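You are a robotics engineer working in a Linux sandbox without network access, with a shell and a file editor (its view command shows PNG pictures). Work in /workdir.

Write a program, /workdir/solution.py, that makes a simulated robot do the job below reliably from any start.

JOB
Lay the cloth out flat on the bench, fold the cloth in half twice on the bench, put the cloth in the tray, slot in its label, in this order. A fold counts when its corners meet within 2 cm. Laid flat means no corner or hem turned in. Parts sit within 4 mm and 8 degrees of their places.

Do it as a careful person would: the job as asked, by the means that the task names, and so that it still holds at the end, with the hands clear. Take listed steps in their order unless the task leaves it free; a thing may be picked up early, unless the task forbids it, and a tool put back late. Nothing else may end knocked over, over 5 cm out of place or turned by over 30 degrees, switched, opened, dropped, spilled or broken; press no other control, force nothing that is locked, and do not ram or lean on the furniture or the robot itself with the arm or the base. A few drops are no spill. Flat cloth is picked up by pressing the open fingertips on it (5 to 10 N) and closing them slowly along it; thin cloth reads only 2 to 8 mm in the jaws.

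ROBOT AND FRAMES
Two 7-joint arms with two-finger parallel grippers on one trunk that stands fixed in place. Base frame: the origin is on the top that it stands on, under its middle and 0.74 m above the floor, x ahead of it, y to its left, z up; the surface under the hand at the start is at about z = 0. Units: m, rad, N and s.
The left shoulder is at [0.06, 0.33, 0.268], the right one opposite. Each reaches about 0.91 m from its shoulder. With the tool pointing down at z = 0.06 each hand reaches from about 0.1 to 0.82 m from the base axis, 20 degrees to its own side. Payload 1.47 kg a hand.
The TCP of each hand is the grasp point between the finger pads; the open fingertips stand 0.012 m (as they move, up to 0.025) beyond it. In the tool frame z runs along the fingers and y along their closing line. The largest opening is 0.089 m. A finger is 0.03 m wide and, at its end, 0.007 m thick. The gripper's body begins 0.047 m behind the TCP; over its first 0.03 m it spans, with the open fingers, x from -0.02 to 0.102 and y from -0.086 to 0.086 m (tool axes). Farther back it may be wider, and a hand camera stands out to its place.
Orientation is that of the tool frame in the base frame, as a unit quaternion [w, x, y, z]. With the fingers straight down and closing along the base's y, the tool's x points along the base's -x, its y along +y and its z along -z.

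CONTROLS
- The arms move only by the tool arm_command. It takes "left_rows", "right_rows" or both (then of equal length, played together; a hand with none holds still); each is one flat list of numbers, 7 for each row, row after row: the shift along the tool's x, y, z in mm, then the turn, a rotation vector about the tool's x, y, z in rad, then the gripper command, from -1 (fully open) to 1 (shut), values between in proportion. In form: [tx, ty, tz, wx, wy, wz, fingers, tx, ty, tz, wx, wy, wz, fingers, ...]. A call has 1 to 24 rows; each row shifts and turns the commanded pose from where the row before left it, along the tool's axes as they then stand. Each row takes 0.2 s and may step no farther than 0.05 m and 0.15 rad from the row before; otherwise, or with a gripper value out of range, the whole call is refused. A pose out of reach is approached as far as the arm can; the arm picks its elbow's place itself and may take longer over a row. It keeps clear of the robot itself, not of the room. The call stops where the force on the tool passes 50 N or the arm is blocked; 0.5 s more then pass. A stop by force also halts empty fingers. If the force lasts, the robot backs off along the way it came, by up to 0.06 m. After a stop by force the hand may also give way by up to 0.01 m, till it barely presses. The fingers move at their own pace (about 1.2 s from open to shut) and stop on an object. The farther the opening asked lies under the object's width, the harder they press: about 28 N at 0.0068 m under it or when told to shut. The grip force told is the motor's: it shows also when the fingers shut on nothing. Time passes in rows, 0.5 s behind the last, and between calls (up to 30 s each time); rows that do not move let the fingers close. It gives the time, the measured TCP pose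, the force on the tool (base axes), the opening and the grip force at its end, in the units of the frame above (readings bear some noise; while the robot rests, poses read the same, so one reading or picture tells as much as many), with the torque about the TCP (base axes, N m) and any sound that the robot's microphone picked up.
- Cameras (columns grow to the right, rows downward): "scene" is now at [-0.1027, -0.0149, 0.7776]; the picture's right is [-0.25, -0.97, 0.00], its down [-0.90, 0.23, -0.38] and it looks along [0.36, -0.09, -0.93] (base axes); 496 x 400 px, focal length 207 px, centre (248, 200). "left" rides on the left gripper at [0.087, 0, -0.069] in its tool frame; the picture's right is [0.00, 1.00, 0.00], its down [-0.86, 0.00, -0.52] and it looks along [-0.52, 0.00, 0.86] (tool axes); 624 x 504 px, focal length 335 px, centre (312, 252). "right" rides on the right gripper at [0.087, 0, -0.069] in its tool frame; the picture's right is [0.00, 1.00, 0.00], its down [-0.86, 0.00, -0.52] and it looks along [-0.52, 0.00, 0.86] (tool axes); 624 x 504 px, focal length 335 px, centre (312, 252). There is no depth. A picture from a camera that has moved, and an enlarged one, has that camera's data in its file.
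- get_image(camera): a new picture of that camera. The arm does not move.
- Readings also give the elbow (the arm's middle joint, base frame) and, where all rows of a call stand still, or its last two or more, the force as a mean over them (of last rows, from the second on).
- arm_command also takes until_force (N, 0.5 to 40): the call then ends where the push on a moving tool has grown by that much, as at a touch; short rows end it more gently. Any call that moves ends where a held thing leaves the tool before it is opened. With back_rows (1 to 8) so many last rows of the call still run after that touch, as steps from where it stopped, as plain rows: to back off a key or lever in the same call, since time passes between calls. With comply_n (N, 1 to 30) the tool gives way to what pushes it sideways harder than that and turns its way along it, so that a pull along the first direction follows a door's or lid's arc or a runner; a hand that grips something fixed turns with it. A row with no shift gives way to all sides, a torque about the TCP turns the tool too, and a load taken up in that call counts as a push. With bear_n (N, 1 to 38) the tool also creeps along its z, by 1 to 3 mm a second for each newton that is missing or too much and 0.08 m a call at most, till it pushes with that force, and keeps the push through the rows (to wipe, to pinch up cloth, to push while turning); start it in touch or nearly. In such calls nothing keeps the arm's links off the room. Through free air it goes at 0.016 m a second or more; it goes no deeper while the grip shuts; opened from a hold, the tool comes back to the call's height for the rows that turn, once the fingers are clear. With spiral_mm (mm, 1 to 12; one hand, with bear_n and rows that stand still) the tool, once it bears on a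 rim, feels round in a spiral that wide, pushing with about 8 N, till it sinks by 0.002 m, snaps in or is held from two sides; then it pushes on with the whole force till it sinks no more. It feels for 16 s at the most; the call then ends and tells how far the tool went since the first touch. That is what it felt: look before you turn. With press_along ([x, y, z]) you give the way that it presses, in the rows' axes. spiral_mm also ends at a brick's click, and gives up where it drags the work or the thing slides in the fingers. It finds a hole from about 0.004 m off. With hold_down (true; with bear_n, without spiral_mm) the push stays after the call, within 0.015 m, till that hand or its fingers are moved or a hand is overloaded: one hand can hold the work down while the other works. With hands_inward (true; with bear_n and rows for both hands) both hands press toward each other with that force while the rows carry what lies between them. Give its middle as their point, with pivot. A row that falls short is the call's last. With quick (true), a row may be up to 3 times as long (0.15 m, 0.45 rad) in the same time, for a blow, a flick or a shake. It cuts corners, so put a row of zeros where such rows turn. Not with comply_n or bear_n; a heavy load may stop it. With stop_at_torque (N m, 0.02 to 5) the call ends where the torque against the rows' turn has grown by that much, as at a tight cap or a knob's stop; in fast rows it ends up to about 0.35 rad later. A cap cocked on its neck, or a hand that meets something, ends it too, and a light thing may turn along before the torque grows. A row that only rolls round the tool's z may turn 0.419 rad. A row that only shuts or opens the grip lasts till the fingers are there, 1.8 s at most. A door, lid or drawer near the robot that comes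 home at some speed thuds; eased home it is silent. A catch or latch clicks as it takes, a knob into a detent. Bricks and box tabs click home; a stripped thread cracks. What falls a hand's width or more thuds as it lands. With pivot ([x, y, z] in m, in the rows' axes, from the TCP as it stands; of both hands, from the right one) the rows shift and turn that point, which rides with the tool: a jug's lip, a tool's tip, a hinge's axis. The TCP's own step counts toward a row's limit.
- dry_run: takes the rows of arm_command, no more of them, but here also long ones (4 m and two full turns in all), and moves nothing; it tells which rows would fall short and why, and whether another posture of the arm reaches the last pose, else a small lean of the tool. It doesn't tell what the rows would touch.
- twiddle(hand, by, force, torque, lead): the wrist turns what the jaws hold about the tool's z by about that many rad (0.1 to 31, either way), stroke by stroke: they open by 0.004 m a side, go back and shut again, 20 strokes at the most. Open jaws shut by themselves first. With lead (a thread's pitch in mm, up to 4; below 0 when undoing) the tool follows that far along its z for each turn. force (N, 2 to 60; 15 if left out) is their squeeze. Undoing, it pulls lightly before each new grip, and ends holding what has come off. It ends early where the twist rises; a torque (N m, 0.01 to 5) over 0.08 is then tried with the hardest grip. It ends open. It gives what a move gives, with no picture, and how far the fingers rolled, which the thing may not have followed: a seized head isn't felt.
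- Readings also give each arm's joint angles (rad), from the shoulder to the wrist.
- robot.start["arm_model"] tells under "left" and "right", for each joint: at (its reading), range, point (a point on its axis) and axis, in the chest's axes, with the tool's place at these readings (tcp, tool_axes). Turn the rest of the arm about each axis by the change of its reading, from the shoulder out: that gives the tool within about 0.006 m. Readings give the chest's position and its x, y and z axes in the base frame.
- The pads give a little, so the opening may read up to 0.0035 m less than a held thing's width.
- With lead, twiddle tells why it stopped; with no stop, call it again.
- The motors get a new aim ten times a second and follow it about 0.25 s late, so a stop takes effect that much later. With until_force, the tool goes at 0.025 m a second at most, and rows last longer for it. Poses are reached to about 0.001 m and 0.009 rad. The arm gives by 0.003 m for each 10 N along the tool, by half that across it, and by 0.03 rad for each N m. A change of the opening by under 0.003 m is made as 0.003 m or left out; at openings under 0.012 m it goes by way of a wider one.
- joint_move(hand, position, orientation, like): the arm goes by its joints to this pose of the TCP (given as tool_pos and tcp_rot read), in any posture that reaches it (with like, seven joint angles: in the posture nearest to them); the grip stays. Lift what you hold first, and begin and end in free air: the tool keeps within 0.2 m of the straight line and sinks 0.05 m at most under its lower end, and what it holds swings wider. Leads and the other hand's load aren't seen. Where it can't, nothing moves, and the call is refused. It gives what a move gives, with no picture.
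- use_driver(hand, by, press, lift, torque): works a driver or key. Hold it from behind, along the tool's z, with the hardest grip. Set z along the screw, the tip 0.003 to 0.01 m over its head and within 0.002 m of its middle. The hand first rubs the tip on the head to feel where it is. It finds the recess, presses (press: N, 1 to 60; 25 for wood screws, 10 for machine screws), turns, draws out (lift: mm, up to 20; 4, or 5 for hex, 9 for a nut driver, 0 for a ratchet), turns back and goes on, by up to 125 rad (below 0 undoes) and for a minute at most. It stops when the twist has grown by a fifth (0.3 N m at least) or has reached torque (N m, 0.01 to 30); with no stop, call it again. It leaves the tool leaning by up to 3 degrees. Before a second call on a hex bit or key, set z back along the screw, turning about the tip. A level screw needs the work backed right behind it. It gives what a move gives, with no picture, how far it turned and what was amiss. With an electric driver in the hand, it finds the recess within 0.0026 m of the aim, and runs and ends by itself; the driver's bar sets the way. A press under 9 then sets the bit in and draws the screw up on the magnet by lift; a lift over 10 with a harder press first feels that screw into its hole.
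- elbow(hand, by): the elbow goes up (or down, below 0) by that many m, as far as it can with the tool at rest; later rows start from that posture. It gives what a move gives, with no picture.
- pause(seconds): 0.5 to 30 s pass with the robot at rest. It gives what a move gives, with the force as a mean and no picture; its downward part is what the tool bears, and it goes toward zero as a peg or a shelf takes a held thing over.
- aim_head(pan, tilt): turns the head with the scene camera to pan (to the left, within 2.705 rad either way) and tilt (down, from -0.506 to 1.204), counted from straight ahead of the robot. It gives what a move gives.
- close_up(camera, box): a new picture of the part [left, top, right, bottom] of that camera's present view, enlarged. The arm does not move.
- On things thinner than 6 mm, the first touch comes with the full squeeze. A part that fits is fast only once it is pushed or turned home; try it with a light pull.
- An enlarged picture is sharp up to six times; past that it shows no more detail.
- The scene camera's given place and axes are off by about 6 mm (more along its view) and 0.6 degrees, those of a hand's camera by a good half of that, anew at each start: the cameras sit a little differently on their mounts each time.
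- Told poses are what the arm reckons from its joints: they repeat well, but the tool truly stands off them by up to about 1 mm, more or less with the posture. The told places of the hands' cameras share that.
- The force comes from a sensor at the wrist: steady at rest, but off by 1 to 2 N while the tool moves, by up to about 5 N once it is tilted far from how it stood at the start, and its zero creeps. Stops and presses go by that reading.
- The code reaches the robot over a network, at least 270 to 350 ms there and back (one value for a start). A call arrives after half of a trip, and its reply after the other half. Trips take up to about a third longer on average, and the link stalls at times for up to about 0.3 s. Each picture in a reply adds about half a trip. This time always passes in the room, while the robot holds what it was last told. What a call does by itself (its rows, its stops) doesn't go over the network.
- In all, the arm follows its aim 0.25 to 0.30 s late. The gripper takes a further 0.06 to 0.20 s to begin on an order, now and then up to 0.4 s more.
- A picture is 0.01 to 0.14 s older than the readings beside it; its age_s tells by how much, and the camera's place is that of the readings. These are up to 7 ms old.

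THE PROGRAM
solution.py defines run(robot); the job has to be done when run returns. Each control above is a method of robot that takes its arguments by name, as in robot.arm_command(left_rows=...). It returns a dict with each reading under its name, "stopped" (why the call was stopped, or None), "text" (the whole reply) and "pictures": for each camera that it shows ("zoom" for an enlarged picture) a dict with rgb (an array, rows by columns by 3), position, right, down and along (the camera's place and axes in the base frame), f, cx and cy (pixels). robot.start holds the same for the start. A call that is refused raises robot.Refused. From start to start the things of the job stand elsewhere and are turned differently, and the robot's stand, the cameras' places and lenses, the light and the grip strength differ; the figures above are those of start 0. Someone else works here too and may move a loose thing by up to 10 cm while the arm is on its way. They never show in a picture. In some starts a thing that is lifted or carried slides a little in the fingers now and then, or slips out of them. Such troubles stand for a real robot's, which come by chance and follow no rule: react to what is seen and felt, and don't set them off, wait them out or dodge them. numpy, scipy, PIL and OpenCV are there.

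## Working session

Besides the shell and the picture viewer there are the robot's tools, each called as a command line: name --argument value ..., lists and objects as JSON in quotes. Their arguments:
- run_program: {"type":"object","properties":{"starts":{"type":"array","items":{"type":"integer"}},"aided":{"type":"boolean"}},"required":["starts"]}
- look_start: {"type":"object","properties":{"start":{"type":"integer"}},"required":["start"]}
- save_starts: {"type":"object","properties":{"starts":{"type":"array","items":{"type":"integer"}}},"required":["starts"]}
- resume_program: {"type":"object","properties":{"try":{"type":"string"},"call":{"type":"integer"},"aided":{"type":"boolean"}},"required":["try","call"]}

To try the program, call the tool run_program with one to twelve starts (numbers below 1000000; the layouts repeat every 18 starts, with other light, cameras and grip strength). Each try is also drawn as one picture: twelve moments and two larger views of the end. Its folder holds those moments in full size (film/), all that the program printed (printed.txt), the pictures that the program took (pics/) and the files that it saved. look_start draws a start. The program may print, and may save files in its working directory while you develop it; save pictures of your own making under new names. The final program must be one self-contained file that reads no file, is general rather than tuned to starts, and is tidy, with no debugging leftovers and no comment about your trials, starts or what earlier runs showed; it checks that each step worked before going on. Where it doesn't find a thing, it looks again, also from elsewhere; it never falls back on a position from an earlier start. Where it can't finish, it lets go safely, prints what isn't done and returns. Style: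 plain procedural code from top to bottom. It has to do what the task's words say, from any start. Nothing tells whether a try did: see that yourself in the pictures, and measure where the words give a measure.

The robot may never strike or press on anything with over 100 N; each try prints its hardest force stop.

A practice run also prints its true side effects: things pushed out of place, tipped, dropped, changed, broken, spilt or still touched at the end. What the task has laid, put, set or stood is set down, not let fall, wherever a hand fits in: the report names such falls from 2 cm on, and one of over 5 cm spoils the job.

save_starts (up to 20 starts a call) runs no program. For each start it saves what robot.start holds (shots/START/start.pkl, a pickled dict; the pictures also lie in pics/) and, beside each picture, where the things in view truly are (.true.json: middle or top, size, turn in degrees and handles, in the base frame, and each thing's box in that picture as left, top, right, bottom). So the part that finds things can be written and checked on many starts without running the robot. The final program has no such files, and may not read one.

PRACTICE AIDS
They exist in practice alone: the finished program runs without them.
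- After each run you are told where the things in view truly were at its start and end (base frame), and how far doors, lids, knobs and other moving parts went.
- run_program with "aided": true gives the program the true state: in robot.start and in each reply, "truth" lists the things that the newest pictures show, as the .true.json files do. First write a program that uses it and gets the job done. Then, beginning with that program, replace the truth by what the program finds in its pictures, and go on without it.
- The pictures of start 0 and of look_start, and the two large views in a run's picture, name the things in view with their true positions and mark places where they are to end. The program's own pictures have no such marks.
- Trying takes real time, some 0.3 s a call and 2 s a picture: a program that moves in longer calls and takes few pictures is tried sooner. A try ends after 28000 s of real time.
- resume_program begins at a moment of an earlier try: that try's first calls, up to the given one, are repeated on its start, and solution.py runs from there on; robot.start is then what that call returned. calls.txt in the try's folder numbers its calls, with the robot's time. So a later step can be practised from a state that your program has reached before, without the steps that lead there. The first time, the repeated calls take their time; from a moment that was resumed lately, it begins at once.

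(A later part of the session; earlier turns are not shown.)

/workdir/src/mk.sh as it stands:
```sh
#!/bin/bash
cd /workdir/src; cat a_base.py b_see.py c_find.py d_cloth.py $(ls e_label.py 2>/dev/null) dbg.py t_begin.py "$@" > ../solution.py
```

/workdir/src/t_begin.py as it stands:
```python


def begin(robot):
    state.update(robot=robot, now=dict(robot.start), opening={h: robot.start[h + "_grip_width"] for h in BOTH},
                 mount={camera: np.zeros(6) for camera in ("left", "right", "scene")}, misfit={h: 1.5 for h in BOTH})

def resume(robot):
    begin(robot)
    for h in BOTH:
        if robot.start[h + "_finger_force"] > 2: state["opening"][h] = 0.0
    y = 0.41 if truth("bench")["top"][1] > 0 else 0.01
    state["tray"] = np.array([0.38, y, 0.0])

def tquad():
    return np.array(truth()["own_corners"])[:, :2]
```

View /workdir/pics/m.png

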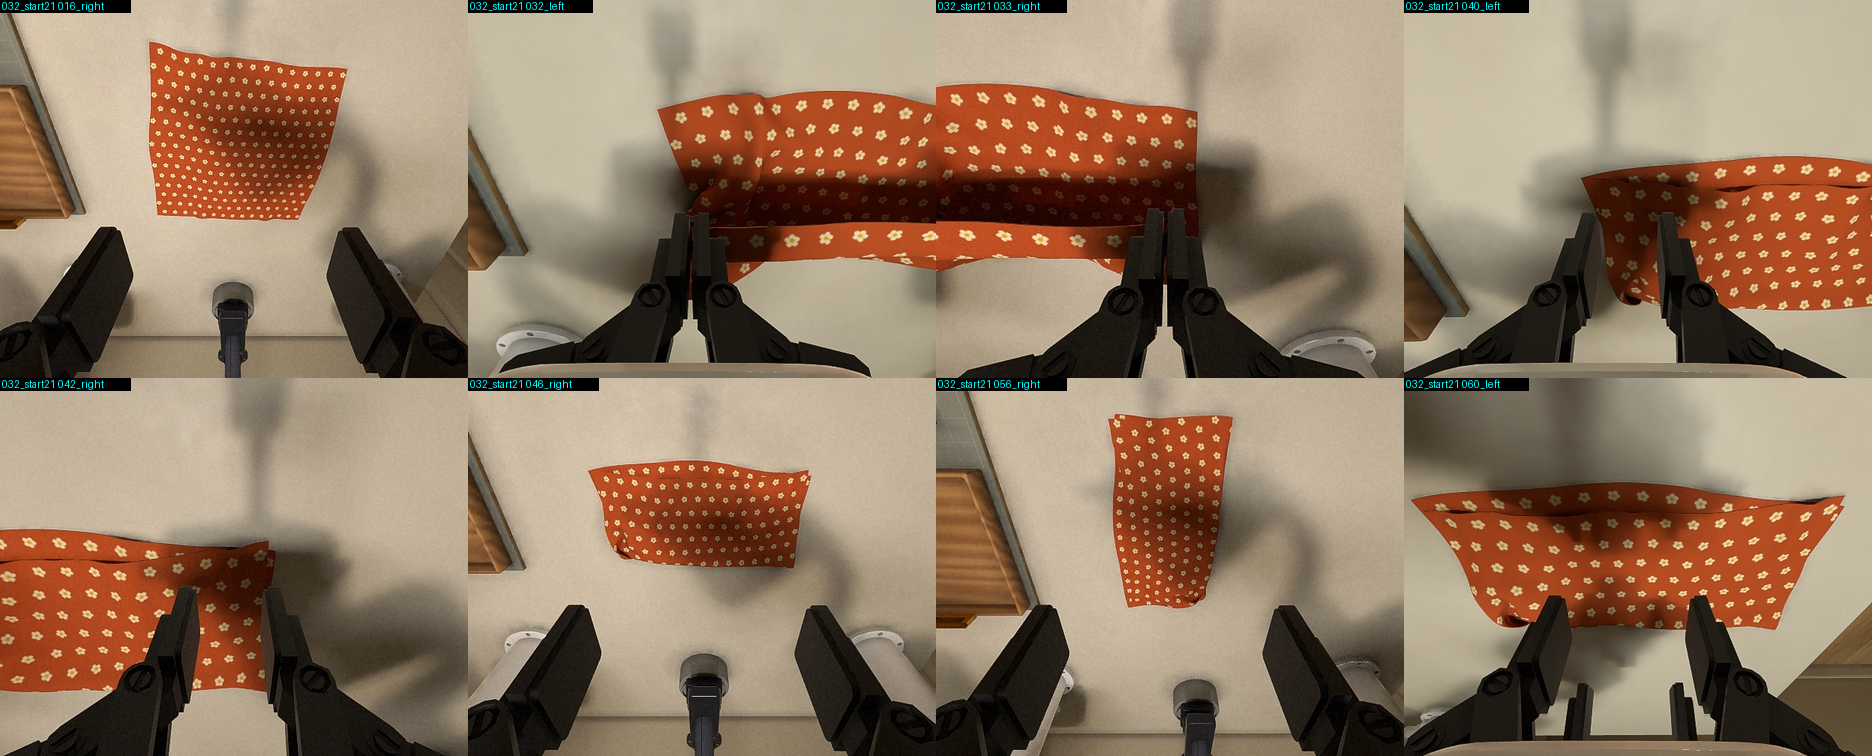

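```bash
cd /workdir; for r in 008 009 010 011 012 013 014; do echo "=== $r"; d=runs/${r}_start0; sed -n '/^def run/,$p' $d/solution.py | grep -v "pic(\|szoom\|init\|time.time\|def run" | cut -c1-150 | tail -22; grep -h "open 0\." $d/printed.txt | cut -c1-135 | awk '!s[$0]++' | tail -3; done 2>&1 | tail -130
```

```text
    go(**{h:(xy(B[h],0.09),R[h]) for h in A},step=0.02)
    go(left=([0.4,0.0,0.2],None),right=([0.42,-0.42,0.30],down(90,-10),-1))
pic a left open 0.44 top 0.022 C [[266, -471, 2], [265, -189, 3], [239, -182, 1], [241, -462, 1]] sides [282.0, 27.0, 280.0, 27.0] {}
pic a left open 0.45 top 0.023 C [[270, -473, 4], [268, -185, 5], [240, -180, 1], [242, -463, 1]] sides [288.0, 29.0, 283.0, 30.0] {}
pic e right open 0.45 top 0.023 C [[270, -473, 4], [268, -185, 5], [240, -180, 1], [242, -463, 1]] sides [288.0, 29.0, 283.0, 30.0] {}
=== 010
    go(**{h:(xy(A[h],0.12),R[h],g_of(w0)) for h in A})
    go(**{h:(xy(A[h],0.035),R[h],g_of(w0)) for h in A})
    for h in A: touch([h],w0)
    def z2():
        print(ct())
        for h in A: note(robot.close_up(camera=h,box=[172,190,452,416]))
        print(ct())
    z2()
    hs=list(A)
    gs = [g_of(w0)] * 3 + list(np.linspace(g_of(w0), 1, 8)) + [1] * 4
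    play({h: [(*pose(h), g) for g in gs] for h in hs}, bear_n=7); st('shut')
    z2()
    R={'left':down(90),'right':down(90)}
    P={h:arc(pose(h),(xy(B[h],0.036),R[h]),24,0.09) for h in A}
    play({h:P[h][:12] for h in A}); st('mid')
    z2()
    play({h:P[h][12:] for h in A}); st('end')
    z2()
    play({h:[(*pose(h),g_of(0.04))]*3 for h in A})
    z2()
    go(**{h:(xy(B[h],0.09),R[h]) for h in A},step=0.02)
    z2()
open 0.95 top 0.008 C [[510, -489, 1], [532, -211, 5], [234, -186, 1], [235, -466, 1]] sides [279.0, 299.0, 280.0, 276.0] {}
open 0.95 top 0.013 C [[515, -491, 0], [537, -215, 0], [243, -185, 1], [237, -465, 1]] sides [277.0, 296.0, 280.0, 279.0] {}
open 0.96 top 0.008 C [[520, -497, 2], [538, -214, 5], [243, -185, 1], [237, -465, 1]] sides [284.0, 296.0, 280.0, 285.0] {}
=== 011
    C=corners()[:,:2]
    w0=0.03
    a,b=(C[1]+C[2])/2,(C[0]+C[3])/2
    e=unit(a-b); d=np.array([e[1],-e[0],0])
    A={'left':a-e*0.02,'right':b+e*0.02}
    R={h:down(yaw_of(e)) for h in A}
    hs=list(A)
    go(**{h:(xy(A[h],0.12),R[h],g_of(w0)) for h in A})
    go(**{h:(xy(A[h],0.035),R[h],g_of(w0)) for h in A})
    for h in A: touch([h],w0)
    shut(hs,w0)
    up=np.array([0,0,1.])
    rel(hs,[up*0.16-d*0.03])
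    rel(hs,[d*0.02-up*0.01, d*0.16-up*0.15])
    play({h:[(*pose(h),g_of(0.03))]*3 for h in A})
    rel(hs,[up*0.06])
    go(left=([0.4,0.0,0.2],None),right=([0.42,-0.42,0.30],down(90,-10),-1))
pic a left open 0.47 top 0.020 C [[381, -489, 1], [434, -213, 2], [383, -193, 1], [376, -471, 1]] sides [281.0, 55.0, 278.0, 19.0] {}
pic a left open 0.48 top 0.022 C [[381, -489, 1], [433, -213, 2], [384, -193, 1], [376, -471, 1]] sides [281.0, 53.0, 278.0, 19.0] {}
pic e right open 0.48 top 0.022 C [[381, -489, 1], [433, -213, 2], [384, -193, 1], [376, -471, 1]] sides [281.0, 53.0, 278.0, 19.0] {}
=== 012
    R={h:down(90+yaw_of(C[1]-C[0])) for h in A}
    go(right=(xy(A['right'],0.12),R['right'],g_of(w0)))
    go(left=(xy(A['left'],0.12),R['left'],g_of(w0)))
    go(**{h:(xy(A[h],0.035),R[h],g_of(w0)) for h in A})
    for h in A: touch([h],w0)
    def z2():
        for h in A: note(robot.close_up(camera=h,box=[172,190,452,416]))
        print(ct())
    z2()
    hs=list(A)
    shut(hs,w0)
    z2()
    R={h:down(90+yaw_of(C[2]-C[3])) for h in A}
    P={h:arc(pose(h),(xy(B[h],0.034),R[h]),24,0.09) for h in A}
    play({h:P[h][:12] for h in A}); st('mid')
    z2()
    play({h:P[h][12:] for h in A}); st('end')
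    z2()
    play({h:[(*pose(h),g_of(0.03))]*3 for h in A})
    z2()
    go(**{h:(xy(B[h],0.09),R[h]) for h in A},step=0.02)
    z2()
open 0.52 top 0.102 C [[368, -446, 79], [359, -205, 76], [219, -181, 1], [233, -462, 1]] sides [241.0, 161.0, 281.0, 157.0] {}
open 0.39 top 0.079 C [[280, -442, 55], [262, -202, 57], [219, -181, 1], [233, -462, 1]] sides [241.0, 74.0, 281.0, 74.0] {}
open 0.40 top 0.019 C [[295, -459, 3], [283, -190, 3], [219, -181, 1], [233, -462, 1]] sides [269.0, 65.0, 281.0, 62.0] {}
=== 013
    C=corners()[:,:2]
    w0=0.03
    def inset(k,j,o,a,b):
        return C[k]+a*unit(C[j]-C[k])+b*unit(C[o]-C[k])
    A={'left':inset(1,2,0,0.022,0.018),'right':inset(0,3,1,0.022,0.018)}
    R={h:down(yaw_of(C[1]-C[0])) for h in A}
    hs=list(A)
    go(**{h:(xy(A[h],0.12),R[h],g_of(w0)) for h in A})
    go(**{h:(xy(A[h],0.035),R[h],g_of(w0)) for h in A})
    for h in A: touch([h],w0)
    shut(hs,w0)
    half=np.linalg.norm(A['left']-A['right'])/2-0.001
    m=(A['left']+A['right'])/2
    a=18; u=np.array([np.cos(np.radians(a)),np.sin(np.radians(a))]); o=np.array([0.46,-0.305])
    carry(hs,[(*m,0.06,yaw_of(C[1]-C[0])-90),(*o,0.31,a)],half,0.025,90)
    carry(hs,[(*(o-u*0.02),0.28,a),(*(o-u*0.17),0.15,a)],half,0.015,90)
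    C=corners()[:,:2]
    b=(C[2]+C[3])/2; a=yaw_of(C[2]-C[3])-90; u=np.array([np.cos(np.radians(a)),np.sin(np.radians(a))])
    carry(hs,[(*(b-u*0.09),0.11,a),(*(b-u*0.04),0.07,a),(*(b-u*0.015),0.045,a),(*(b-u*0.015),0.033,a)],half,0.012,90)
    play({h:[(*pose(h),g_of(0.03))]*3 for h in A})
    rel(hs,[[0,0,0.06]])
    go(left=([0.4,0.0,0.2],None),right=([0.42,-0.42,0.30],down(90,-10),-1))
pic a left open 0.47 top 0.020 C [[465, -441, 1], [405, -166, 2], [421, -160, 1], [479, -438, 1]] sides [281.0, 17.0, 284.0, 14.0] {}
pic a left open 0.48 top 0.025 C [[474, -441, 3], [419, -161, 2], [421, -160, 1], [480, -438, 1]] sides [285.0, 2.0, 284.0, 7.0] {}
pic e right open 0.48 top 0.025 C [[474, -441, 3], [419, -161, 2], [421, -160, 1], [480, -438, 1]] sides [285.0, 2.0, 284.0, 7.0] {}
=== 014
    e=unit(L-Rr); u=np.array([e[1],-e[0]])
    p=L-u*0.065-e*0.03
    R=down(yaw_of(e)+90)
    hs=['right']
    go(left=([0.5,0.02,0.14],down(260,20),-1))
    go(right=(xy(p,0.10),R,g_of(w0)))
    go(right=(xy(p,0.04),R,g_of(w0)))
    touch(hs,w0)
    shut(hs,w0)
    go(right=(xy(p,0.08),None),step=0.015)
    o=np.array([0.47,-0.30])
    go(right=(xy(o,0.32),down(180)),step=0.025)
    rel(hs,[[0,-0.02,-0.03],[0,-0.18,-0.17]])
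    C=corners()[:,:2]
    b=(C[0]+C[3])/2-[0.0,0]
    top=corners()[[1,2],:2].mean(0)-pose('right')[0][:2]
    b[0]-=top[0]
    for dy,z in ((-0.09,0.11),(-0.04,0.07),(-0.018,0.048),(-0.018,0.037)):
        go(right=([b[0],b[1]+dy,z],None),step=0.012)
    play({h:[(*pose(h),g_of(0.04))]*3 for h in hs})
    rel(hs,[[0,0,0.06]])
    go(right=([0.52,-0.38,0.22],down(180),-1))
pic a left open 0.28 top 0.049 C [[548, -334, 1], [526, -321, 1], [434, -366, 9], [427, -318, 1]] sides [26.0, 103.0, 49.0, 122.0] {}
pic a left open 0.28 top 0.049 C [[548, -335, 1], [548, -328, 1], [434, -366, 10], [426, -317, 1]] sides [7.0, 121.0, 50.0, 123.0] {}
pic e right open 0.28 top 0.049 C [[548, -335, 1], [548, -328, 1], [434, -366, 10], [426, -317, 1]] sides [7.0, 121.0, 50.0, 123.0] {}
```

```bash
cd /workdir/src && wc -l *.py mk.sh && cat a_base.py
```

```text
  182 a_base.py
  153 b_see.py
   45 c_find.py
  155 d_cloth.py
   28 dbg.py
   15 off.py
   10 t_all.py
   15 t_begin.py
   31 t_flat.py
   27 t_lab1.py
   31 t_lab2.py
    9 t_x.py
    2 mk.sh
  703 total
"""Lay a cloth flat, fold it twice, put it in the tray and slot in the tray's label."""
import cv2
import numpy as np
from scipy import ndimage
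from scipy.optimize import least_squares
from scipy.spatial import ConvexHull
from scipy.spatial.transform import Rotation

BOTH = ("left", "right")
SIDE = {"left": 1.0, "right": -1.0}
OPEN = 0.089            # widest opening of the jaws
CLOTH = 0.28            # length of the cloth's sides
TIPS = 0.026            # height of the TCP over the surface that the fingertips touch

# The hand's camera, and edges of the open finger (two ends in mm, points on it), in the tool frame.
CAMERA_PLACE = np.array([0.0866, 0.0, -0.0691])
CAMERA_AXES = np.array([[0.0, 1.0, 0.0], [-0.8559, 0.0, -0.5171], [-0.5171, 0.0, 0.8559]]).T
FINGER_EDGES = (((15, 46.6, 9.9), (15, 50.6, 9.9), 5), ((15, 51.6, 8), (15, 51.6, -4), 12),
                ((9, 44.4, 10.5), (-8, 44.4, 10.5), 14), ((-15, 44.4, 4.5), (-15, 44.4, -17.5), 18))

# Shapes as boxes (along, across, heights): the tray with its label holder, and the label's stand.
TRAY = (((-0.112, 0.112), (-0.112, 0.112), (0.009, 0.039)), ((-0.112, -0.1045), (-0.037, 0.037), (0.039, 0.063)))
STAND = (((-0.010, 0.010), (-0.037, 0.037), (0.009, 0.023)),)

state = {}              # the robot, its newest readings, and what has been found so far


class Trouble(Exception):
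    """A step has failed in a way that the step itself cannot mend."""


# ---------------------------------------------------------------- geometry

def unit(v):
    return np.asarray(v, float) / np.linalg.norm(v)


def heading(v):
    return float(np.degrees(np.arctan2(v[1], v[0])))


def axes(angle):
    """The level direction at this heading, and the one to its left."""
    c, s = np.cos(np.radians(angle)), np.sin(np.radians(angle))
    return np.array([c, s]), np.array([-s, c])


def wrap(angle, period=360.0):
    return (angle + period / 2) % period - period / 2


def at(point, z):
    return np.array([point[0], point[1], z], float)


def down(side, lean=0.0, roll=0.0):
    """Fingers down, camera towards heading `side`, wrist leaning `lean` degrees towards the camera."""
    turn = Rotation.from_euler("ZYX", [side, lean, roll], degrees=True).as_matrix()
    return turn @ np.diag([1.0, -1.0, -1.0])


# ---------------------------------------------------------------- the arms

def call(control, **args):
    reply = getattr(state["robot"], control)(**args)
    state["now"].update(reply)
    return reply


def pose(hand):
    w, x, y, z = state["now"][hand + "_tcp_rot"]
    return np.array(state["now"][hand + "_tool_pos"], float), Rotation.from_quat([x, y, z, w]).as_matrix()


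def width(hand):
    return state["now"][hand + "_grip_width"]


def play(paths, **options):
    """Run lists of (place, turn, opening), one for each hand. Gives why it stopped, or None."""
    rows = {}
    for hand, path in paths.items():
        place, turn = pose(hand)
        rows[hand] = []
        for p, r, opening in path:
            rows[hand].append([*(turn.T @ (p - place) * 1000), *Rotation.from_matrix(turn.T @ r).as_rotvec(),
                               np.clip(1 - 2 * opening / OPEN, -1, 1)])
            place, turn = p, r
        state["opening"][hand] = path[-1][2]
    for first in range(0, len(rows[hand]), 24):
        args = {h + "_rows": np.ravel(rows[h][first:first + 24]).tolist() for h in rows}
        stopped = call("arm_command", **args, **options)["stopped"]
        if stopped and "until_force" not in options: dbg("STOP", stopped)  #DBG
        if stopped:
            return stopped
    return None


def route(stops, step, swing=0.13):
    """Straight lines through stops, each a dict of hand: (place, turn) or (place, turn, opening)."""
    last = {hand: (*pose(hand), state["opening"][hand]) for hand in stops[0]}
    paths = {hand: [] for hand in last}
    for stop in stops:
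        spin = {h: Rotation.from_matrix(last[h][1].T @ stop[h][1]).as_rotvec() for h in last}
        count = int(max(max(np.linalg.norm(stop[h][0] - last[h][0]) / step, np.linalg.norm(spin[h]) / swing)
                        for h in last)) + 1
        for hand, (place, turn, opening) in last.items():
            goal = (*stop[hand], opening)[:3]
            for share in np.arange(1, count + 1) / count:
                paths[hand].append((place + (goal[0] - place) * share,
                                    turn @ Rotation.from_rotvec(spin[hand] * share).as_matrix(), goal[2]))
            last[hand] = goal
    return paths


def move(*stops, step=0.04):
    """Move through the stops; it is trouble if a hand is stopped or falls far short."""
    stopped = play(route(stops, step))
    for hand, goal in stops[-1].items():
        if np.linalg.norm(pose(hand)[0] - goal[0]) > 0.003: dbg("short", hand, goal[0], pose(hand)[0] - goal[0])  #DBG
        if stopped or np.linalg.norm(pose(hand)[0] - goal[0]) > 0.025:
            raise Trouble("the %s hand did not get there (%s)" % (hand, stopped or "out of reach"))


def rise(hands, z, step=0.03):
    move({h: (at(pose(h)[0], max(z, pose(h)[0][2])), pose(h)[1]) for h in hands}, step=step)


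def set_jaws(hands, opening):
    play({h: [(*pose(h), opening)] for h in hands})


def shoulder(hand):
    start = state["robot"].start
    return np.add(start["arm_model"][hand]["point"][0], start["chest position"])


def posture(hand, place, turn):
    """Joint angles for a pose with the elbow straight up, and how far they miss it."""
    start = state["robot"].start
    arm = start["arm_model"][hand]

    def miss(angles):
        spin, shift = np.eye(3), np.array(start["chest position"], float)
        for axis, point, change in zip(arm["axis"], np.array(arm["point"]), angles - arm["at"]):
            joint = Rotation.from_rotvec(unit(axis) * change).as_matrix()
            spin, shift = spin @ joint, shift + spin @ (point - joint @ point)
        error = Rotation.from_matrix(np.array(arm["tool_axes"]) @ spin.T @ turn).as_rotvec()
        return np.r_[spin @ arm["tcp"] + shift - place, 0.1 * error, 0.005 * angles[2]]

    way, sense = heading(place - shoulder(hand)), np.sign(arm["axis"][0][2])
    guess = [sense * np.radians(way), 0.2, 0, 1.8, 0, 1.0, -sense * np.radians(wrap(heading(turn[:, 0]) - way))]
    fit = least_squares(miss, guess)
    return fit.x, np.abs(fit.fun[:6]).max()


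def swing_to(hand, place, turn):
    """Go by the joints, through free air, and arrive with the elbow straight up."""
    x, y, z, w = Rotation.from_matrix(turn).as_quat().tolist()
    reply = call("joint_move", hand=hand, position=np.asarray(place, float).tolist(), orientation=[w, x, y, z],
                 like=posture(hand, place, turn)[0].tolist())
    dbg("swing", hand, place, reply[hand + "_joint angles"], reply["stopped"])  #DBG
    if reply["stopped"]:
        raise Trouble("the %s arm was stopped (%s)" % (hand, reply["stopped"]))


def touch(hand, floor):
    """Lower a hand till it meets something; it is trouble if it meets nothing."""
    place, turn = pose(hand)
    if not play(route([{hand: (at(place, floor + TIPS - 0.012), turn)}], 0.003), until_force=3):
        raise Trouble("the %s hand felt nothing under it" % hand)
    dbg("touch", hand, pose(hand)[0])  #DBG


def drag(hand, stops, step=0.018):
    """Press on the cloth and slide it through stops of (point, degrees turned in all)."""
    place, turn = pose(hand)
    paths = route([{hand: (place, turn)}] * 3 + [
        {hand: (at(point, place[2]), Rotation.from_euler("z", angle, degrees=True).as_matrix() @ turn)}
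        for point, angle in stops], step, 0.1)
    if play(paths, bear_n=4):
        raise Trouble("the %s hand was stopped as it slid the cloth" % hand)
```

```bash
cd /workdir/src && cat b_see.py
```

```text
# ---------------------------------------------------------------- pictures

def prepare(picture, camera):
    """A picture with its colours as floats and its camera's axes as the columns of a matrix."""
    return {"camera": camera, "rgb": np.asarray(picture["rgb"], np.float32), "f": picture["f"],
            "centre": np.array([picture["cx"], picture["cy"]], float), "eye": np.array(picture["position"], float),
            "frame": np.array([picture["right"], picture["down"], picture["along"]], float).T}


def snap(camera):
    view = prepare(call("get_image", camera=camera)["pictures"][camera], camera)
    if camera in BOTH and width(camera) > OPEN - 0.0005 and state["misfit"][camera] > 0.35:
        calibrate(view)
    return view


def mounted(view):
    """Place and axes of a view's camera, with what is known of its mount's error."""
    error = state["mount"][view["camera"]]
    return view["eye"] + view["frame"] @ error[:3], view["frame"] @ Rotation.from_rotvec(error[3:]).as_matrix()


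def project(view, points):
    eye, frame = mounted(view)
    local = (np.asarray(points, float) - eye) @ frame
    return view["centre"] + view["f"] * local[..., :2] / np.maximum(local[..., 2:], 1e-3)


def on_plane(view, pixels, z):
    eye, frame = mounted(view)
    slope = (np.asarray(pixels, float) - view["centre"]) / view["f"]
    ray = slope @ frame[:, :2].T + frame[:, 2]
    return (eye + ray * (z - eye[2]) / np.minimum(ray[..., 2:], -1e-3))[..., :2]


def sample(image, pixels):
    return ndimage.map_coordinates(image, [pixels[..., 1], pixels[..., 0]], order=1, mode="nearest")


def calibrate(view):
    """Find how a hand's camera truly sits on its mount, from the outline of the open fingers."""
    hand = view["camera"]
    grey = cv2.GaussianBlur(cv2.resize(view["rgb"][..., 0], None, fx=3, fy=3, interpolation=cv2.INTER_CUBIC), (0, 0), 1.5)
    window, white = np.ones((19, 19), np.uint8), np.percentile(grey, 80)
    light, dark = cv2.dilate(grey, window), cv2.erode(grey, window)
    finger = np.where((light > 0.4 * white) & (dark < 0.3 * white), grey < (light + dark) / 2, grey < 0.3 * white)
    inside, outside = (cv2.distanceTransform(m.astype(np.uint8), cv2.DIST_L2, 0) for m in (finger, ~finger))
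    distance = cv2.GaussianBlur(np.where(finger, 0.5 - inside, outside - 0.5), (0, 0), 0.8)
    edges = np.concatenate([np.linspace(*edge) for edge in FINGER_EDGES]) / 1000
    edges = np.r_[edges, edges * [1, -1, 1]]
    in_tool = dict(view, eye=CAMERA_PLACE, frame=CAMERA_AXES)
    spread, before = np.array([0.004] * 3 + [0.002, 0.003, 0.006]), state["mount"][hand]

    def miss(error):
        state["mount"][hand] = error
        return np.r_[sample(distance, 3 * project(in_tool, edges) + 1), 0.75 * error / spread]

    fit = least_squares(miss, before, x_scale=spread, loss="soft_l1")
    misfit = float(np.sqrt(np.mean(fit.fun[:-6] ** 2)))
    state["mount"][hand] = fit.x if misfit < state["misfit"][hand] else before
    state["misfit"][hand] = min(misfit, state["misfit"][hand])
    dbg("calibrate", hand, (fit.x * 1000).round(1), "%.2f" % misfit)  #DBG


def tint(view, other):
    """How much redder each pixel is than the pale bench: log of red over green (1) or over blue (2)."""
    colour = cv2.GaussianBlur(view["rgb"], (0, 0), 0.7) + 4
    ratio = np.log(colour[..., 0] / colour[..., other])
    return ratio - np.median(ratio[colour[..., 1] >= np.percentile(colour[..., 1], 75)])


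def rims(mask):
    return [rim[:, 0] for rim in cv2.findContours(mask.astype(np.uint8), cv2.RETR_EXTERNAL, cv2.CHAIN_APPROX_NONE)[0]]


def is_whole(view, rim):
    return rim.min() > 2 and (rim.max(0) < np.array(view["rgb"].shape[1::-1]) - 3).all()


def cloth_outline(view, z=0.002):
    """Outline of the cloth at height z, and whether the picture holds all of it; None if there is none."""
    red = tint(view, 1)
    count, labels = cv2.connectedComponents((red > 0.52).astype(np.uint8))
    votes = np.bincount(labels[red > 0.68], minlength=count)
    if votes.max() < 40:
        return None, False
    rim = max(rims(labels == votes.argmax()), key=len)
    return on_plane(view, rim, z), is_whole(view, rim)


def corner(outline, u, v):
    """The corner of an outline that points along u + v."""
    a, b = outline @ u, outline @ v
    tip = np.argmax(a + b)
    near = np.hypot(a - a[tip], b - b[tip]) < 0.018
    return a[near].max() * u + b[near].max() * v


def corners(outline, ahead=0.0):
    """Far right, far left, near left and near right corner, with far about the heading `ahead`."""
    angle = cv2.minAreaRect((outline * 1000).astype(np.float32))[2]
    u, v = axes(ahead + wrap(angle - ahead, 90))
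    return np.array([corner(outline, u * s, v * t) for s, t in ((1, -1), (1, 1), (-1, 1), (-1, -1))])


def sides(quad):
    """Lengths of the far, left, near and right side."""
    return np.linalg.norm(np.roll(quad, -1, 0) - quad, axis=1)


def area(outline):
    return cv2.contourArea((outline * 1000).astype(np.float32)) / 1e6


def off_outline(view, rim, boxes, spot):
    """Distance in pixels of each point of a rim from the outline of boxes that stand at (x, y, heading)."""
    u, v = axes(spot[2])
    gaps = []
    for along, across, heights in boxes:
        tips = project(view, [at(spot[:2] + a * u + b * v, z) for a in along for b in across for z in heights])
        planes = ConvexHull(tips).equations
        gaps.append((rim @ planes[:, :2].T + planes[:, 2]).max(1))
    return np.min(gaps, 0) + 0.5


def find_wooden(view, boxes, turns, near=(0.4, 0.0), within=0.7):
    """Where a wooden thing of this shape stands in a view, as (x, y, heading); None if it is not seen."""
    along, across, heights = boxes[0]
    size, best = np.sort([np.ptp(along), np.ptp(across)]), (0.55, None)
    bridge = np.ones((2 * int(0.003 * view["f"] / view["eye"][2]) + 1,) * 2, np.uint8)
    for rim in rims(cv2.morphologyEx((tint(view, 2) > 0.25).astype(np.uint8), cv2.MORPH_CLOSE, bridge)):
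        middle, extent, angle = cv2.minAreaRect((on_plane(view, rim, heights[1]) * 1000).astype(np.float32))
        middle, unlike = np.divide(middle, 1000), np.abs(np.sort(extent) / 1000 - 1.1 * size) > 0.12 * size + 0.008
        if unlike.any() or not is_whole(view, rim) or np.linalg.norm(middle - near) > within:
            continue
        for quarter in range(turns):
            guess = [*middle, angle + 90 * quarter]
            fit = least_squares(lambda spot: off_outline(view, rim, boxes, spot), guess, loss="cauchy",
                                x_scale=[0.001, 0.001, 1.0])
            score = np.mean(np.abs(fit.fun) < 1.2 + 0.0006 * view["f"] / view["eye"][2])
            if score > best[0]:
                best = score, fit.x
    dbg("find", view["camera"], len(boxes), "%.2f" % best[0], best[1])  #DBG
    return best[1]


def overlook(hand, point, z, side=0.0):
    """A pose at height z, within easy reach, from which the hand's camera has this point in free view."""
    base = shoulder(hand)[:2]
    out = point[:2] + axes(side)[0] * (0.42 * z - 0.058) - base
    return at(base + unit(out) * np.clip(np.linalg.norm(out), 0.33, 0.62), z), down(side)
```

```bash
cd /workdir/src && cat c_find.py d_cloth.py
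```

```text
# ---------------------------------------------------------------- finding things

def park_left():
    """The left hand waits over the tray, out of the right hand's way."""
    move({"left": (*overlook("left", state["tray"][:2] + [0.03, 0], 0.25), OPEN)})


def find_tray():
    """Find the tray with the scene camera, or else from the left hand, and then look at it from above."""
    view = prepare(state["robot"].start["pictures"]["scene"], "scene")
    tray = find_wooden(view, TRAY, 4)
    here = pose("left")[0][:2]
    for point in ([] if tray is None else [tray[:2] + [0.03, 0]]) + [here, here + [0, 0.12], here - [0, 0.15]]:
        swing_to("left", *overlook("left", point, 0.25))
        tray = find_wooden(snap("left"), TRAY, 4)
        if tray is not None:
            state["tray"] = tray
            return
    raise Trouble("the tray was not found")


def see_cloth(guess, z=0.33):
    """The whole outline of the cloth, seen from the right hand, which looks around if it has to."""
    others = [guess + shift for shift in ([0, 0.2], [0, -0.2], [0.1, 0.4], [0.15, 0])]
    for _ in range(7):
        move({"right": (*overlook("right", guess, z), OPEN)})
        outline, whole = cloth_outline(snap("right"))
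        if whole:
            dbgt("seen"); dbg("seen", mm(corners(outline)), mm(sides(corners(outline))), "%.4f" % area(outline))  #DBG
            return outline
        if outline is not None:
            guess, z = (outline.min(0) + outline.max(0)) / 2, min(z + 0.05, 0.38)
        elif others:
            guess, z = others.pop(0), 0.33
    raise Trouble("the cloth was not found")


def find_cloth():
    seen = [cloth_outline(prepare(picture, camera))[0] for camera, picture in state["robot"].start["pictures"].items()]
    points = np.concatenate([outline for outline in seen if outline is not None] or [[pose("right")[0][:2]]])
    guess = (points.min(0) + points.max(0)) / 2
    swing_to("right", *overlook("right", guess, 0.33))
    return see_cloth(guess)


# ---------------------------------------------------------------- the cloth

def work_place():
    """The middle of the free bench beside the tray, where both hands reach."""
    return np.array([0.39, min(state["tray"][1] - 0.32, 0.0)])


def pair(middle, z, ahead, half, side=0.0, lean=0.0):
    """Both hands abreast, facing the heading `ahead`, their cameras turned outward by `side` degrees."""
    return {h: (at(middle + SIDE[h] * half * axes(ahead)[1], z), down(ahead + SIDE[h] * side, lean)) for h in BOTH}


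def with_jaws(stop, opening):
    return {hand: (*goal, opening) for hand, goal in stop.items()}


def pinch(opening):
    """Press both hands on the cloth and close them along it. Gives half the distance between them."""
    for hand in BOTH:
        touch(hand, 0.0)
    steps = [opening] + list(np.linspace(opening, 0.012, 2 + int(opening / 0.015))) + [0.0] * 3
    play({h: [(*pose(h), w) for w in steps] for h in BOTH}, bear_n=7)
    dhand("pinch")  #DBG
    return np.linalg.norm((pose("left")[0] - pose("right")[0])[:2]) / 2


def is_flat(outline):
    lengths = sides(corners(outline))
    return area(outline) > 0.96 * CLOTH ** 2 and lengths.min() > 0.955 * CLOTH


def lay_flat(outline):
    """Press on the edge that lies open and draw the cloth along by it, which pulls its pleats out."""
    quad = corners(outline)
    edge = heading(quad[1] - quad[2])
    grip = (quad[1] + quad[2]) / 2 - 0.025 * axes(edge)[1]
    move({"right": (at(grip, 0.12), down(-30), 0.0)}, {"right": (at(grip, 0.055), down(-30))})
    touch("right", 0.0)
    x, y = work_place()
    drag("right", [([x + 0.02, grip[1] + 0.04], -edge / 2), ([x + 0.03, grip[1] + 0.14], -edge), ([x, y + 0.12], -edge)])
    rise(["right"], 0.10)
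    return see_cloth(work_place())


def far_corners(guesses, ahead):
    """Each hand looks at the far corner of the cloth on its side."""
    u, v = axes(ahead)
    found = {}
    for hand in BOTH:
        outline = cloth_outline(snap(hand))[0]
        found[hand] = corner(outline, u, SIDE[hand] * v)
    dbgt("corners"); dbg("far corners", mm(found["right"]), mm(found["left"]))  #DBG
    return found


def over_corners(found, z, inward):
    ahead = heading(found["left"] - found["right"]) - 90
    middle = (found["left"] + found["right"]) / 2 - 0.005 * axes(ahead)[0]
    return pair(middle, z, ahead, np.linalg.norm(found["left"] - found["right"]) / 2 - inward)


def first_fold(outline):
    """Hang the cloth by two corners, lay its lower half down, and bring the corners onto the other two."""
    quad = corners(outline)
    found, ahead = {"right": quad[0], "left": quad[1]}, heading(quad[1] - quad[0]) - 90
    move({"right": with_jaws(over_corners(found, 0.12, 0.024), 0.03)["right"]})
    move(with_jaws(over_corners(found, 0.09, 0.024), 0.03))
    found = far_corners(found, ahead)
    move(over_corners(found, 0.036, 0.024), step=0.02)
    half = pinch(0.03) - 0.002
    middle = (pose("left")[0] + pose("right")[0])[:2] / 2
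    top = work_place() + [0.07, 0.0]
    turned = -58 * top[1]
    u = axes(turned)[0]
    move(pair(middle, 0.06, ahead, half), pair(top, 0.32, turned, half), step=0.025)
    dhand("lifted")  #DBG
    move(*[pair(top - back * u, z, turned, half) for back, z in ((0.02, 0.29), (0.185, 0.135), (0.10, 0.115))], step=0.015)
    dhand("laid")  #DBG
    found = far_corners(found, turned)
    ahead = heading(found["left"] - found["right"]) - 90
    u, v = axes(ahead)
    middle = (found["left"] + found["right"]) / 2 - 0.005 * u
    move(pair(middle - 0.03 * u, 0.07, ahead, half), pair(middle, 0.045, ahead, half), step=0.012)
    move(pair(middle, 0.029, ahead, half - 0.008), step=0.005)
    play({h: [(*pose(h), 0.0)] * 4 for h in BOTH}, bear_n=3)
    play({h: [(pose(h)[0] + at(SIDE[h] * v, 0) * 0.011 * k, pose(h)[1], 0.03 * k) for k in (0.25, 0.5, 0.75, 1)]
          for h in BOTH}, bear_n=3)
    rise(BOTH, 0.08, 0.015)
    snap("left"); snap("right")  #DBG
    park_left()
    return see_cloth(middle - 0.07 * u, 0.28), ahead


def turn_strip(outline, ahead):
    """Press on the middle of the folded strip and turn it till it points ahead."""
    quad = corners(outline, ahead)
    middle, ahead = quad.mean(0), heading(quad[1] - quad[0]) - 90
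    move({"right": (at(middle, 0.10), down(ahead), 0.07)}, {"right": (at(middle, 0.04), down(ahead))})
    touch("right", -0.005)
    goal = work_place() + [0.02, 0.06]
    drag("right", [(middle + [0.02, 0], 90 - ahead), (goal, 90 - ahead)], 0.015)
    rise(["right"], 0.10)
    return see_cloth(goal, 0.28)


def approach(middle, ahead, half, opening):
    """Bring both hands, cameras outward, close over a line across the cloth."""
    move({"right": (*pair(middle, 0.10, ahead, half + 0.03, 90, 12)["right"], opening)})
    move(with_jaws(pair(middle, 0.10, ahead, half, 90, 12), opening))
    snap("left"); snap("right")  #DBG
    move(pair(middle, 0.042, ahead, half, 90, 12), step=0.02)


def second_fold(outline):
    """Lift the strip by its middle, so that its ends hang together, and lay it down."""
    quad = corners(outline)
    ahead = heading(quad[1] - quad[2])
    u, v = axes(ahead)
    across = (quad[1] + quad[2] - quad[0] - quad[3]) @ v / 2
    middle = (quad[1] + quad[2]) / 2 - across / 2 * v
    approach(middle, ahead, across / 2 - 0.022, 0.06)
    half = pinch(0.06) - 0.001
    move(*[pair(middle + forth * u, z, ahead, half, 90, 12) for forth, z in ((0, 0.05), (-0.04, 0.17))], step=0.015)
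    dhand("lifted"); snap("left"); snap("right"); dbgt("hang")  #DBG
    move(*[pair(middle + forth * u, z, ahead, half, 90, 12) for forth, z in ((-0.025, 0.15), (0.10, 0.045), (0.11, 0.035))], step=0.012)
    play({h: [(*pose(h), 0.04)] * 3 for h in BOTH})
    rise(BOTH, 0.10, 0.015)
    snap("left"); snap("right")  #DBG
    park_left()
    return see_cloth(middle + 0.04 * u, 0.2)


def put_in_tray(outline):
    """Pinch the packet by its folded edge, carry it hanging, and lay it down on the tray's floor."""
    quad = corners(outline)
    ahead = heading(quad[1] - quad[0]) - 90
    middle = (quad[0] + quad[1]) / 2 - 0.021 * axes(ahead)[0]
    approach(middle, ahead, sides(quad)[0] / 2 - 0.024, 0.05)
    half = pinch(0.05) - 0.001
    tray, facing = state["tray"][:2], wrap(state["tray"][2], 90)
    u = axes(facing)[0]
    lean = 12 if np.linalg.norm(tray - shoulder("right")[:2]) < 0.65 else 25
    move(pair(middle, 0.05, ahead, half, 90, 12), pair(middle - 0.06 * axes(ahead)[0], 0.20, ahead, half, 90, 12), step=0.015)
    dhand("lifted"); snap("left"); snap("right"); dbgt("hang")  #DBG
    move(pair(tray - 0.065 * u, 0.20, facing, half, 90, lean), step=0.025)
    snap("left"); snap("right"); dbgt("over tray")  #DBG
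    move(*[pair(tray + forth * u, z, facing, half, 90, lean) for forth, z in ((-0.065, 0.175), (-0.05, 0.155), (0.045, 0.062), (0.055, 0.05))], step=0.012)
    dhand("laid"); snap("left"); snap("right"); dbgt("laid")  #DBG
    play({h: [(*pose(h), 0.035)] * 3 for h in BOTH})
    rise(BOTH, 0.13, 0.015)
    move({"right": (*overlook("right", work_place(), 0.2, -90), OPEN)})
    park_left()
    snap("left"); dbgt("in tray")  #DBG
```

```bash
cd /workdir/src && cat dbg.py t_begin.py t_all.py t_x.py mk.sh off.py; cat ../dev/mont.py ../dev/show.sh; ls ../runs ../dev
```

```text
def dbg(*a):
    np.set_printoptions(precision=4, suppress=True, linewidth=200)
    print("[%.0f]" % state["now"]["time"], *a)
def truth(name="cloth"):
    t = state["now"].get("truth")
    if not t: return None
    for x in (t["things"] if isinstance(t, dict) else t):
        if x["name"] == name: return x
def mm(a):
    return (np.array(a) * 1000).round().astype(int).tolist()
def dbgt(tag):
    c = truth()
    if c:
        C = np.array(c["own_corners"]); D = np.linalg.norm(C[:, None] - C[None], axis=2)
        others = [(mm(t["centre"]), t["yaw"]) for t in state["now"]["truth"] if t["name"] in ("tray", "label card") and "centre" in t]
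        if others != state.get("others", others): dbg("OTHERS", state["others"], "->", others)
        state["others"] = others
        dbg("  TRUE", tag, "open %.2f top %.3f" % (c["lies_open"], c["top_z"]), mm(C), "sides", mm(sides(C)), "max %.0f" % (D.max() * 1000))
def dzoom(hand, view, point, w):
    u, v = project(view, point); h = w * 0.7
    H, W = view["rgb"].shape[:2]
    u = np.clip(u, w / 2 + 1, W - 1 - w / 2); v = np.clip(v, h / 2 + 1, H - 1 - h / 2)
    return prepare(call("close_up", camera=hand, box=[int(u - w / 2), int(v - h / 2), int(u + w / 2), int(v + h / 2)])["pictures"]["zoom"], hand)
def dhand(tag, hands=BOTH):
    n = state["now"]
    for h in hands: dbg("  ", tag, h, n[h + "_tool_pos"], "F", n[h + "_wrist_force"], "w", n[h + "_grip_width"], "q", n[h + "_joint angles"])


def begin(robot):
    state.update(robot=robot, now=dict(robot.start), opening={h: robot.start[h + "_grip_width"] for h in BOTH},
                 mount={camera: np.zeros(6) for camera in ("left", "right", "scene")}, misfit={h: 1.5 for h in BOTH})

def resume(robot):
    begin(robot)
    for h in BOTH:
        if robot.start[h + "_finger_force"] > 2: state["opening"][h] = 0.0
    y = 0.41 if truth("bench")["top"][1] > 0 else 0.01
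    state["tray"] = np.array([0.38, y, 0.0])

def tquad():
    return np.array(truth()["own_corners"])[:, :2]

def run(robot):
    begin(robot)
    find_tray()
    outline = find_cloth()
    outline = lay_flat(outline); dbg("flat?", is_flat(outline))
    outline, ahead = first_fold(outline)
    outline = turn_strip(outline, ahead)
    outline = second_fold(outline)
    put_in_tray(outline)

def run(robot):
    resume(robot)
    o = (pose("left")[0] + pose("right")[0])[:2] / 2; half = np.linalg.norm(pose("left")[0] - pose("right")[0]) / 2
    u = np.array([1.0, 0]); dbgt("hang")
    for f, z in ((0.015, 0.15), (0.035, 0.133), (0.055, 0.116), (0.08, 0.095), (0.11, 0.07), (0.14, 0.045), (0.15, 0.035), (0.18, 0.035)):
        move(pair(o + f * u, z, 0, half, 90, 12), step=0.012); snap("left"); dbgt("%.3f" % (o[0] + f))
    play({h: [(*pose(h), 0.04)] * 3 for h in BOTH}); dbgt("open")
    rise(BOTH, 0.10, 0.015); snap("left"); dbgt("up")
#!/bin/bash
cd /workdir/src; cat a_base.py b_see.py c_find.py d_cloth.py $(ls e_label.py 2>/dev/null) dbg.py t_begin.py "$@" > ../solution.py
import json, glob, time, pickle, re
from PIL import Image
for f in ('a_base','b_see','dbg'): exec(open('/workdir/src/%s.py'%f).read())
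np.set_printoptions(precision=3,suppress=True,linewidth=200)
class Rb: pass
rb=Rb(); rb.start=pickle.load(open('/workdir/shots/0/start.pkl','rb'))
def reset():
    state.update(robot=rb, now={'time':0}, mount={c: np.zeros(6) for c in ("left","right","scene")}, misfit={h:1.5 for h in BOTH})
reset()
def load(f,cam=None):
    P=json.load(open(f.replace('.png','.json'))); P['rgb']=np.array(Image.open(f).convert('RGB'))
    return prepare(P, cam or f.split('_')[-1][:-4])
def true_corners(d,tag):
    l=[l for l in open(d+'/printed.txt') if 'TRUE '+tag in l][-1]
    return np.array(eval(re.search(r'\[\[.*\]\]',l).group(0)))/1000
import sys,glob,os
from PIL import Image, ImageDraw
out=sys.argv[1]; cols=int(sys.argv[2]); sc=float(sys.argv[3]); files=sys.argv[4:]
ims=[Image.open(f).convert('RGB') for f in files]
w=int(max(i.width for i in ims)*sc); h=int(max(i.height for i in ims)*sc)
W=Image.new('RGB',(w*cols,h*((len(ims)+cols-1)//cols)))
for k,(i,f) in enumerate(zip(ims,files)):
    i=i.resize((int(i.width*sc),int(i.height*sc)),Image.LANCZOS)
    d=ImageDraw.Draw(i); t='/'.join(f.split('/')[-3:]).replace('/pics/',' ').replace('.png','')
    d.rectangle([0,0,6*len(t)+4,12],fill=(0,0,0)); d.text((2,0),t,fill=(0,255,255))
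    W.paste(i,((k%cols)*w,(k//cols)*h))
W.save('/workdir/pics/'+out+'.png')
#!/bin/bash
# montage of the last run's pictures (skipping the start ones)
D=${D:-$(ls -d /workdir/runs/* | tail -1)}
python3 /workdir/dev/mont.py m ${1:-3} ${2:-0.8} $(ls $D/pics/*.png | grep -v /000_ | grep "${3:-png}")
../dev:
c_cal.py
col.py
e1.py
e10.py
e11.py
e12.py
e13.py
e14.py
e15.py
e16.py
e17.py
e18.py
e19.py
e2.py
e20.py
e21.py
e22.py
e23.py
e24.py
e3.py
e4.py
e5.py
e6.py
e7.py
e8.py
e9.py
fing.py
fing2.py
kin.py
lib0.py
mont.py
show.sh
t1.py
tri.py
util.py

../runs:
002_start0
003_start0
004_start0
005_start0
006_start0
007_start0
008_start0
009_start0
010_start0
011_start0
012_start0
013_start0
014_start0
015_start0
016_start0
017_start0
018_start0
019_start0
020_start0
021_start0
022_start0
023_start0
024_start0
025_start0
026_start0
027_start0
028_start0
029_start1
029_start11
029_start3
029_start7
030_start0
031_start0
032_start21
032_start22
033_start21
```

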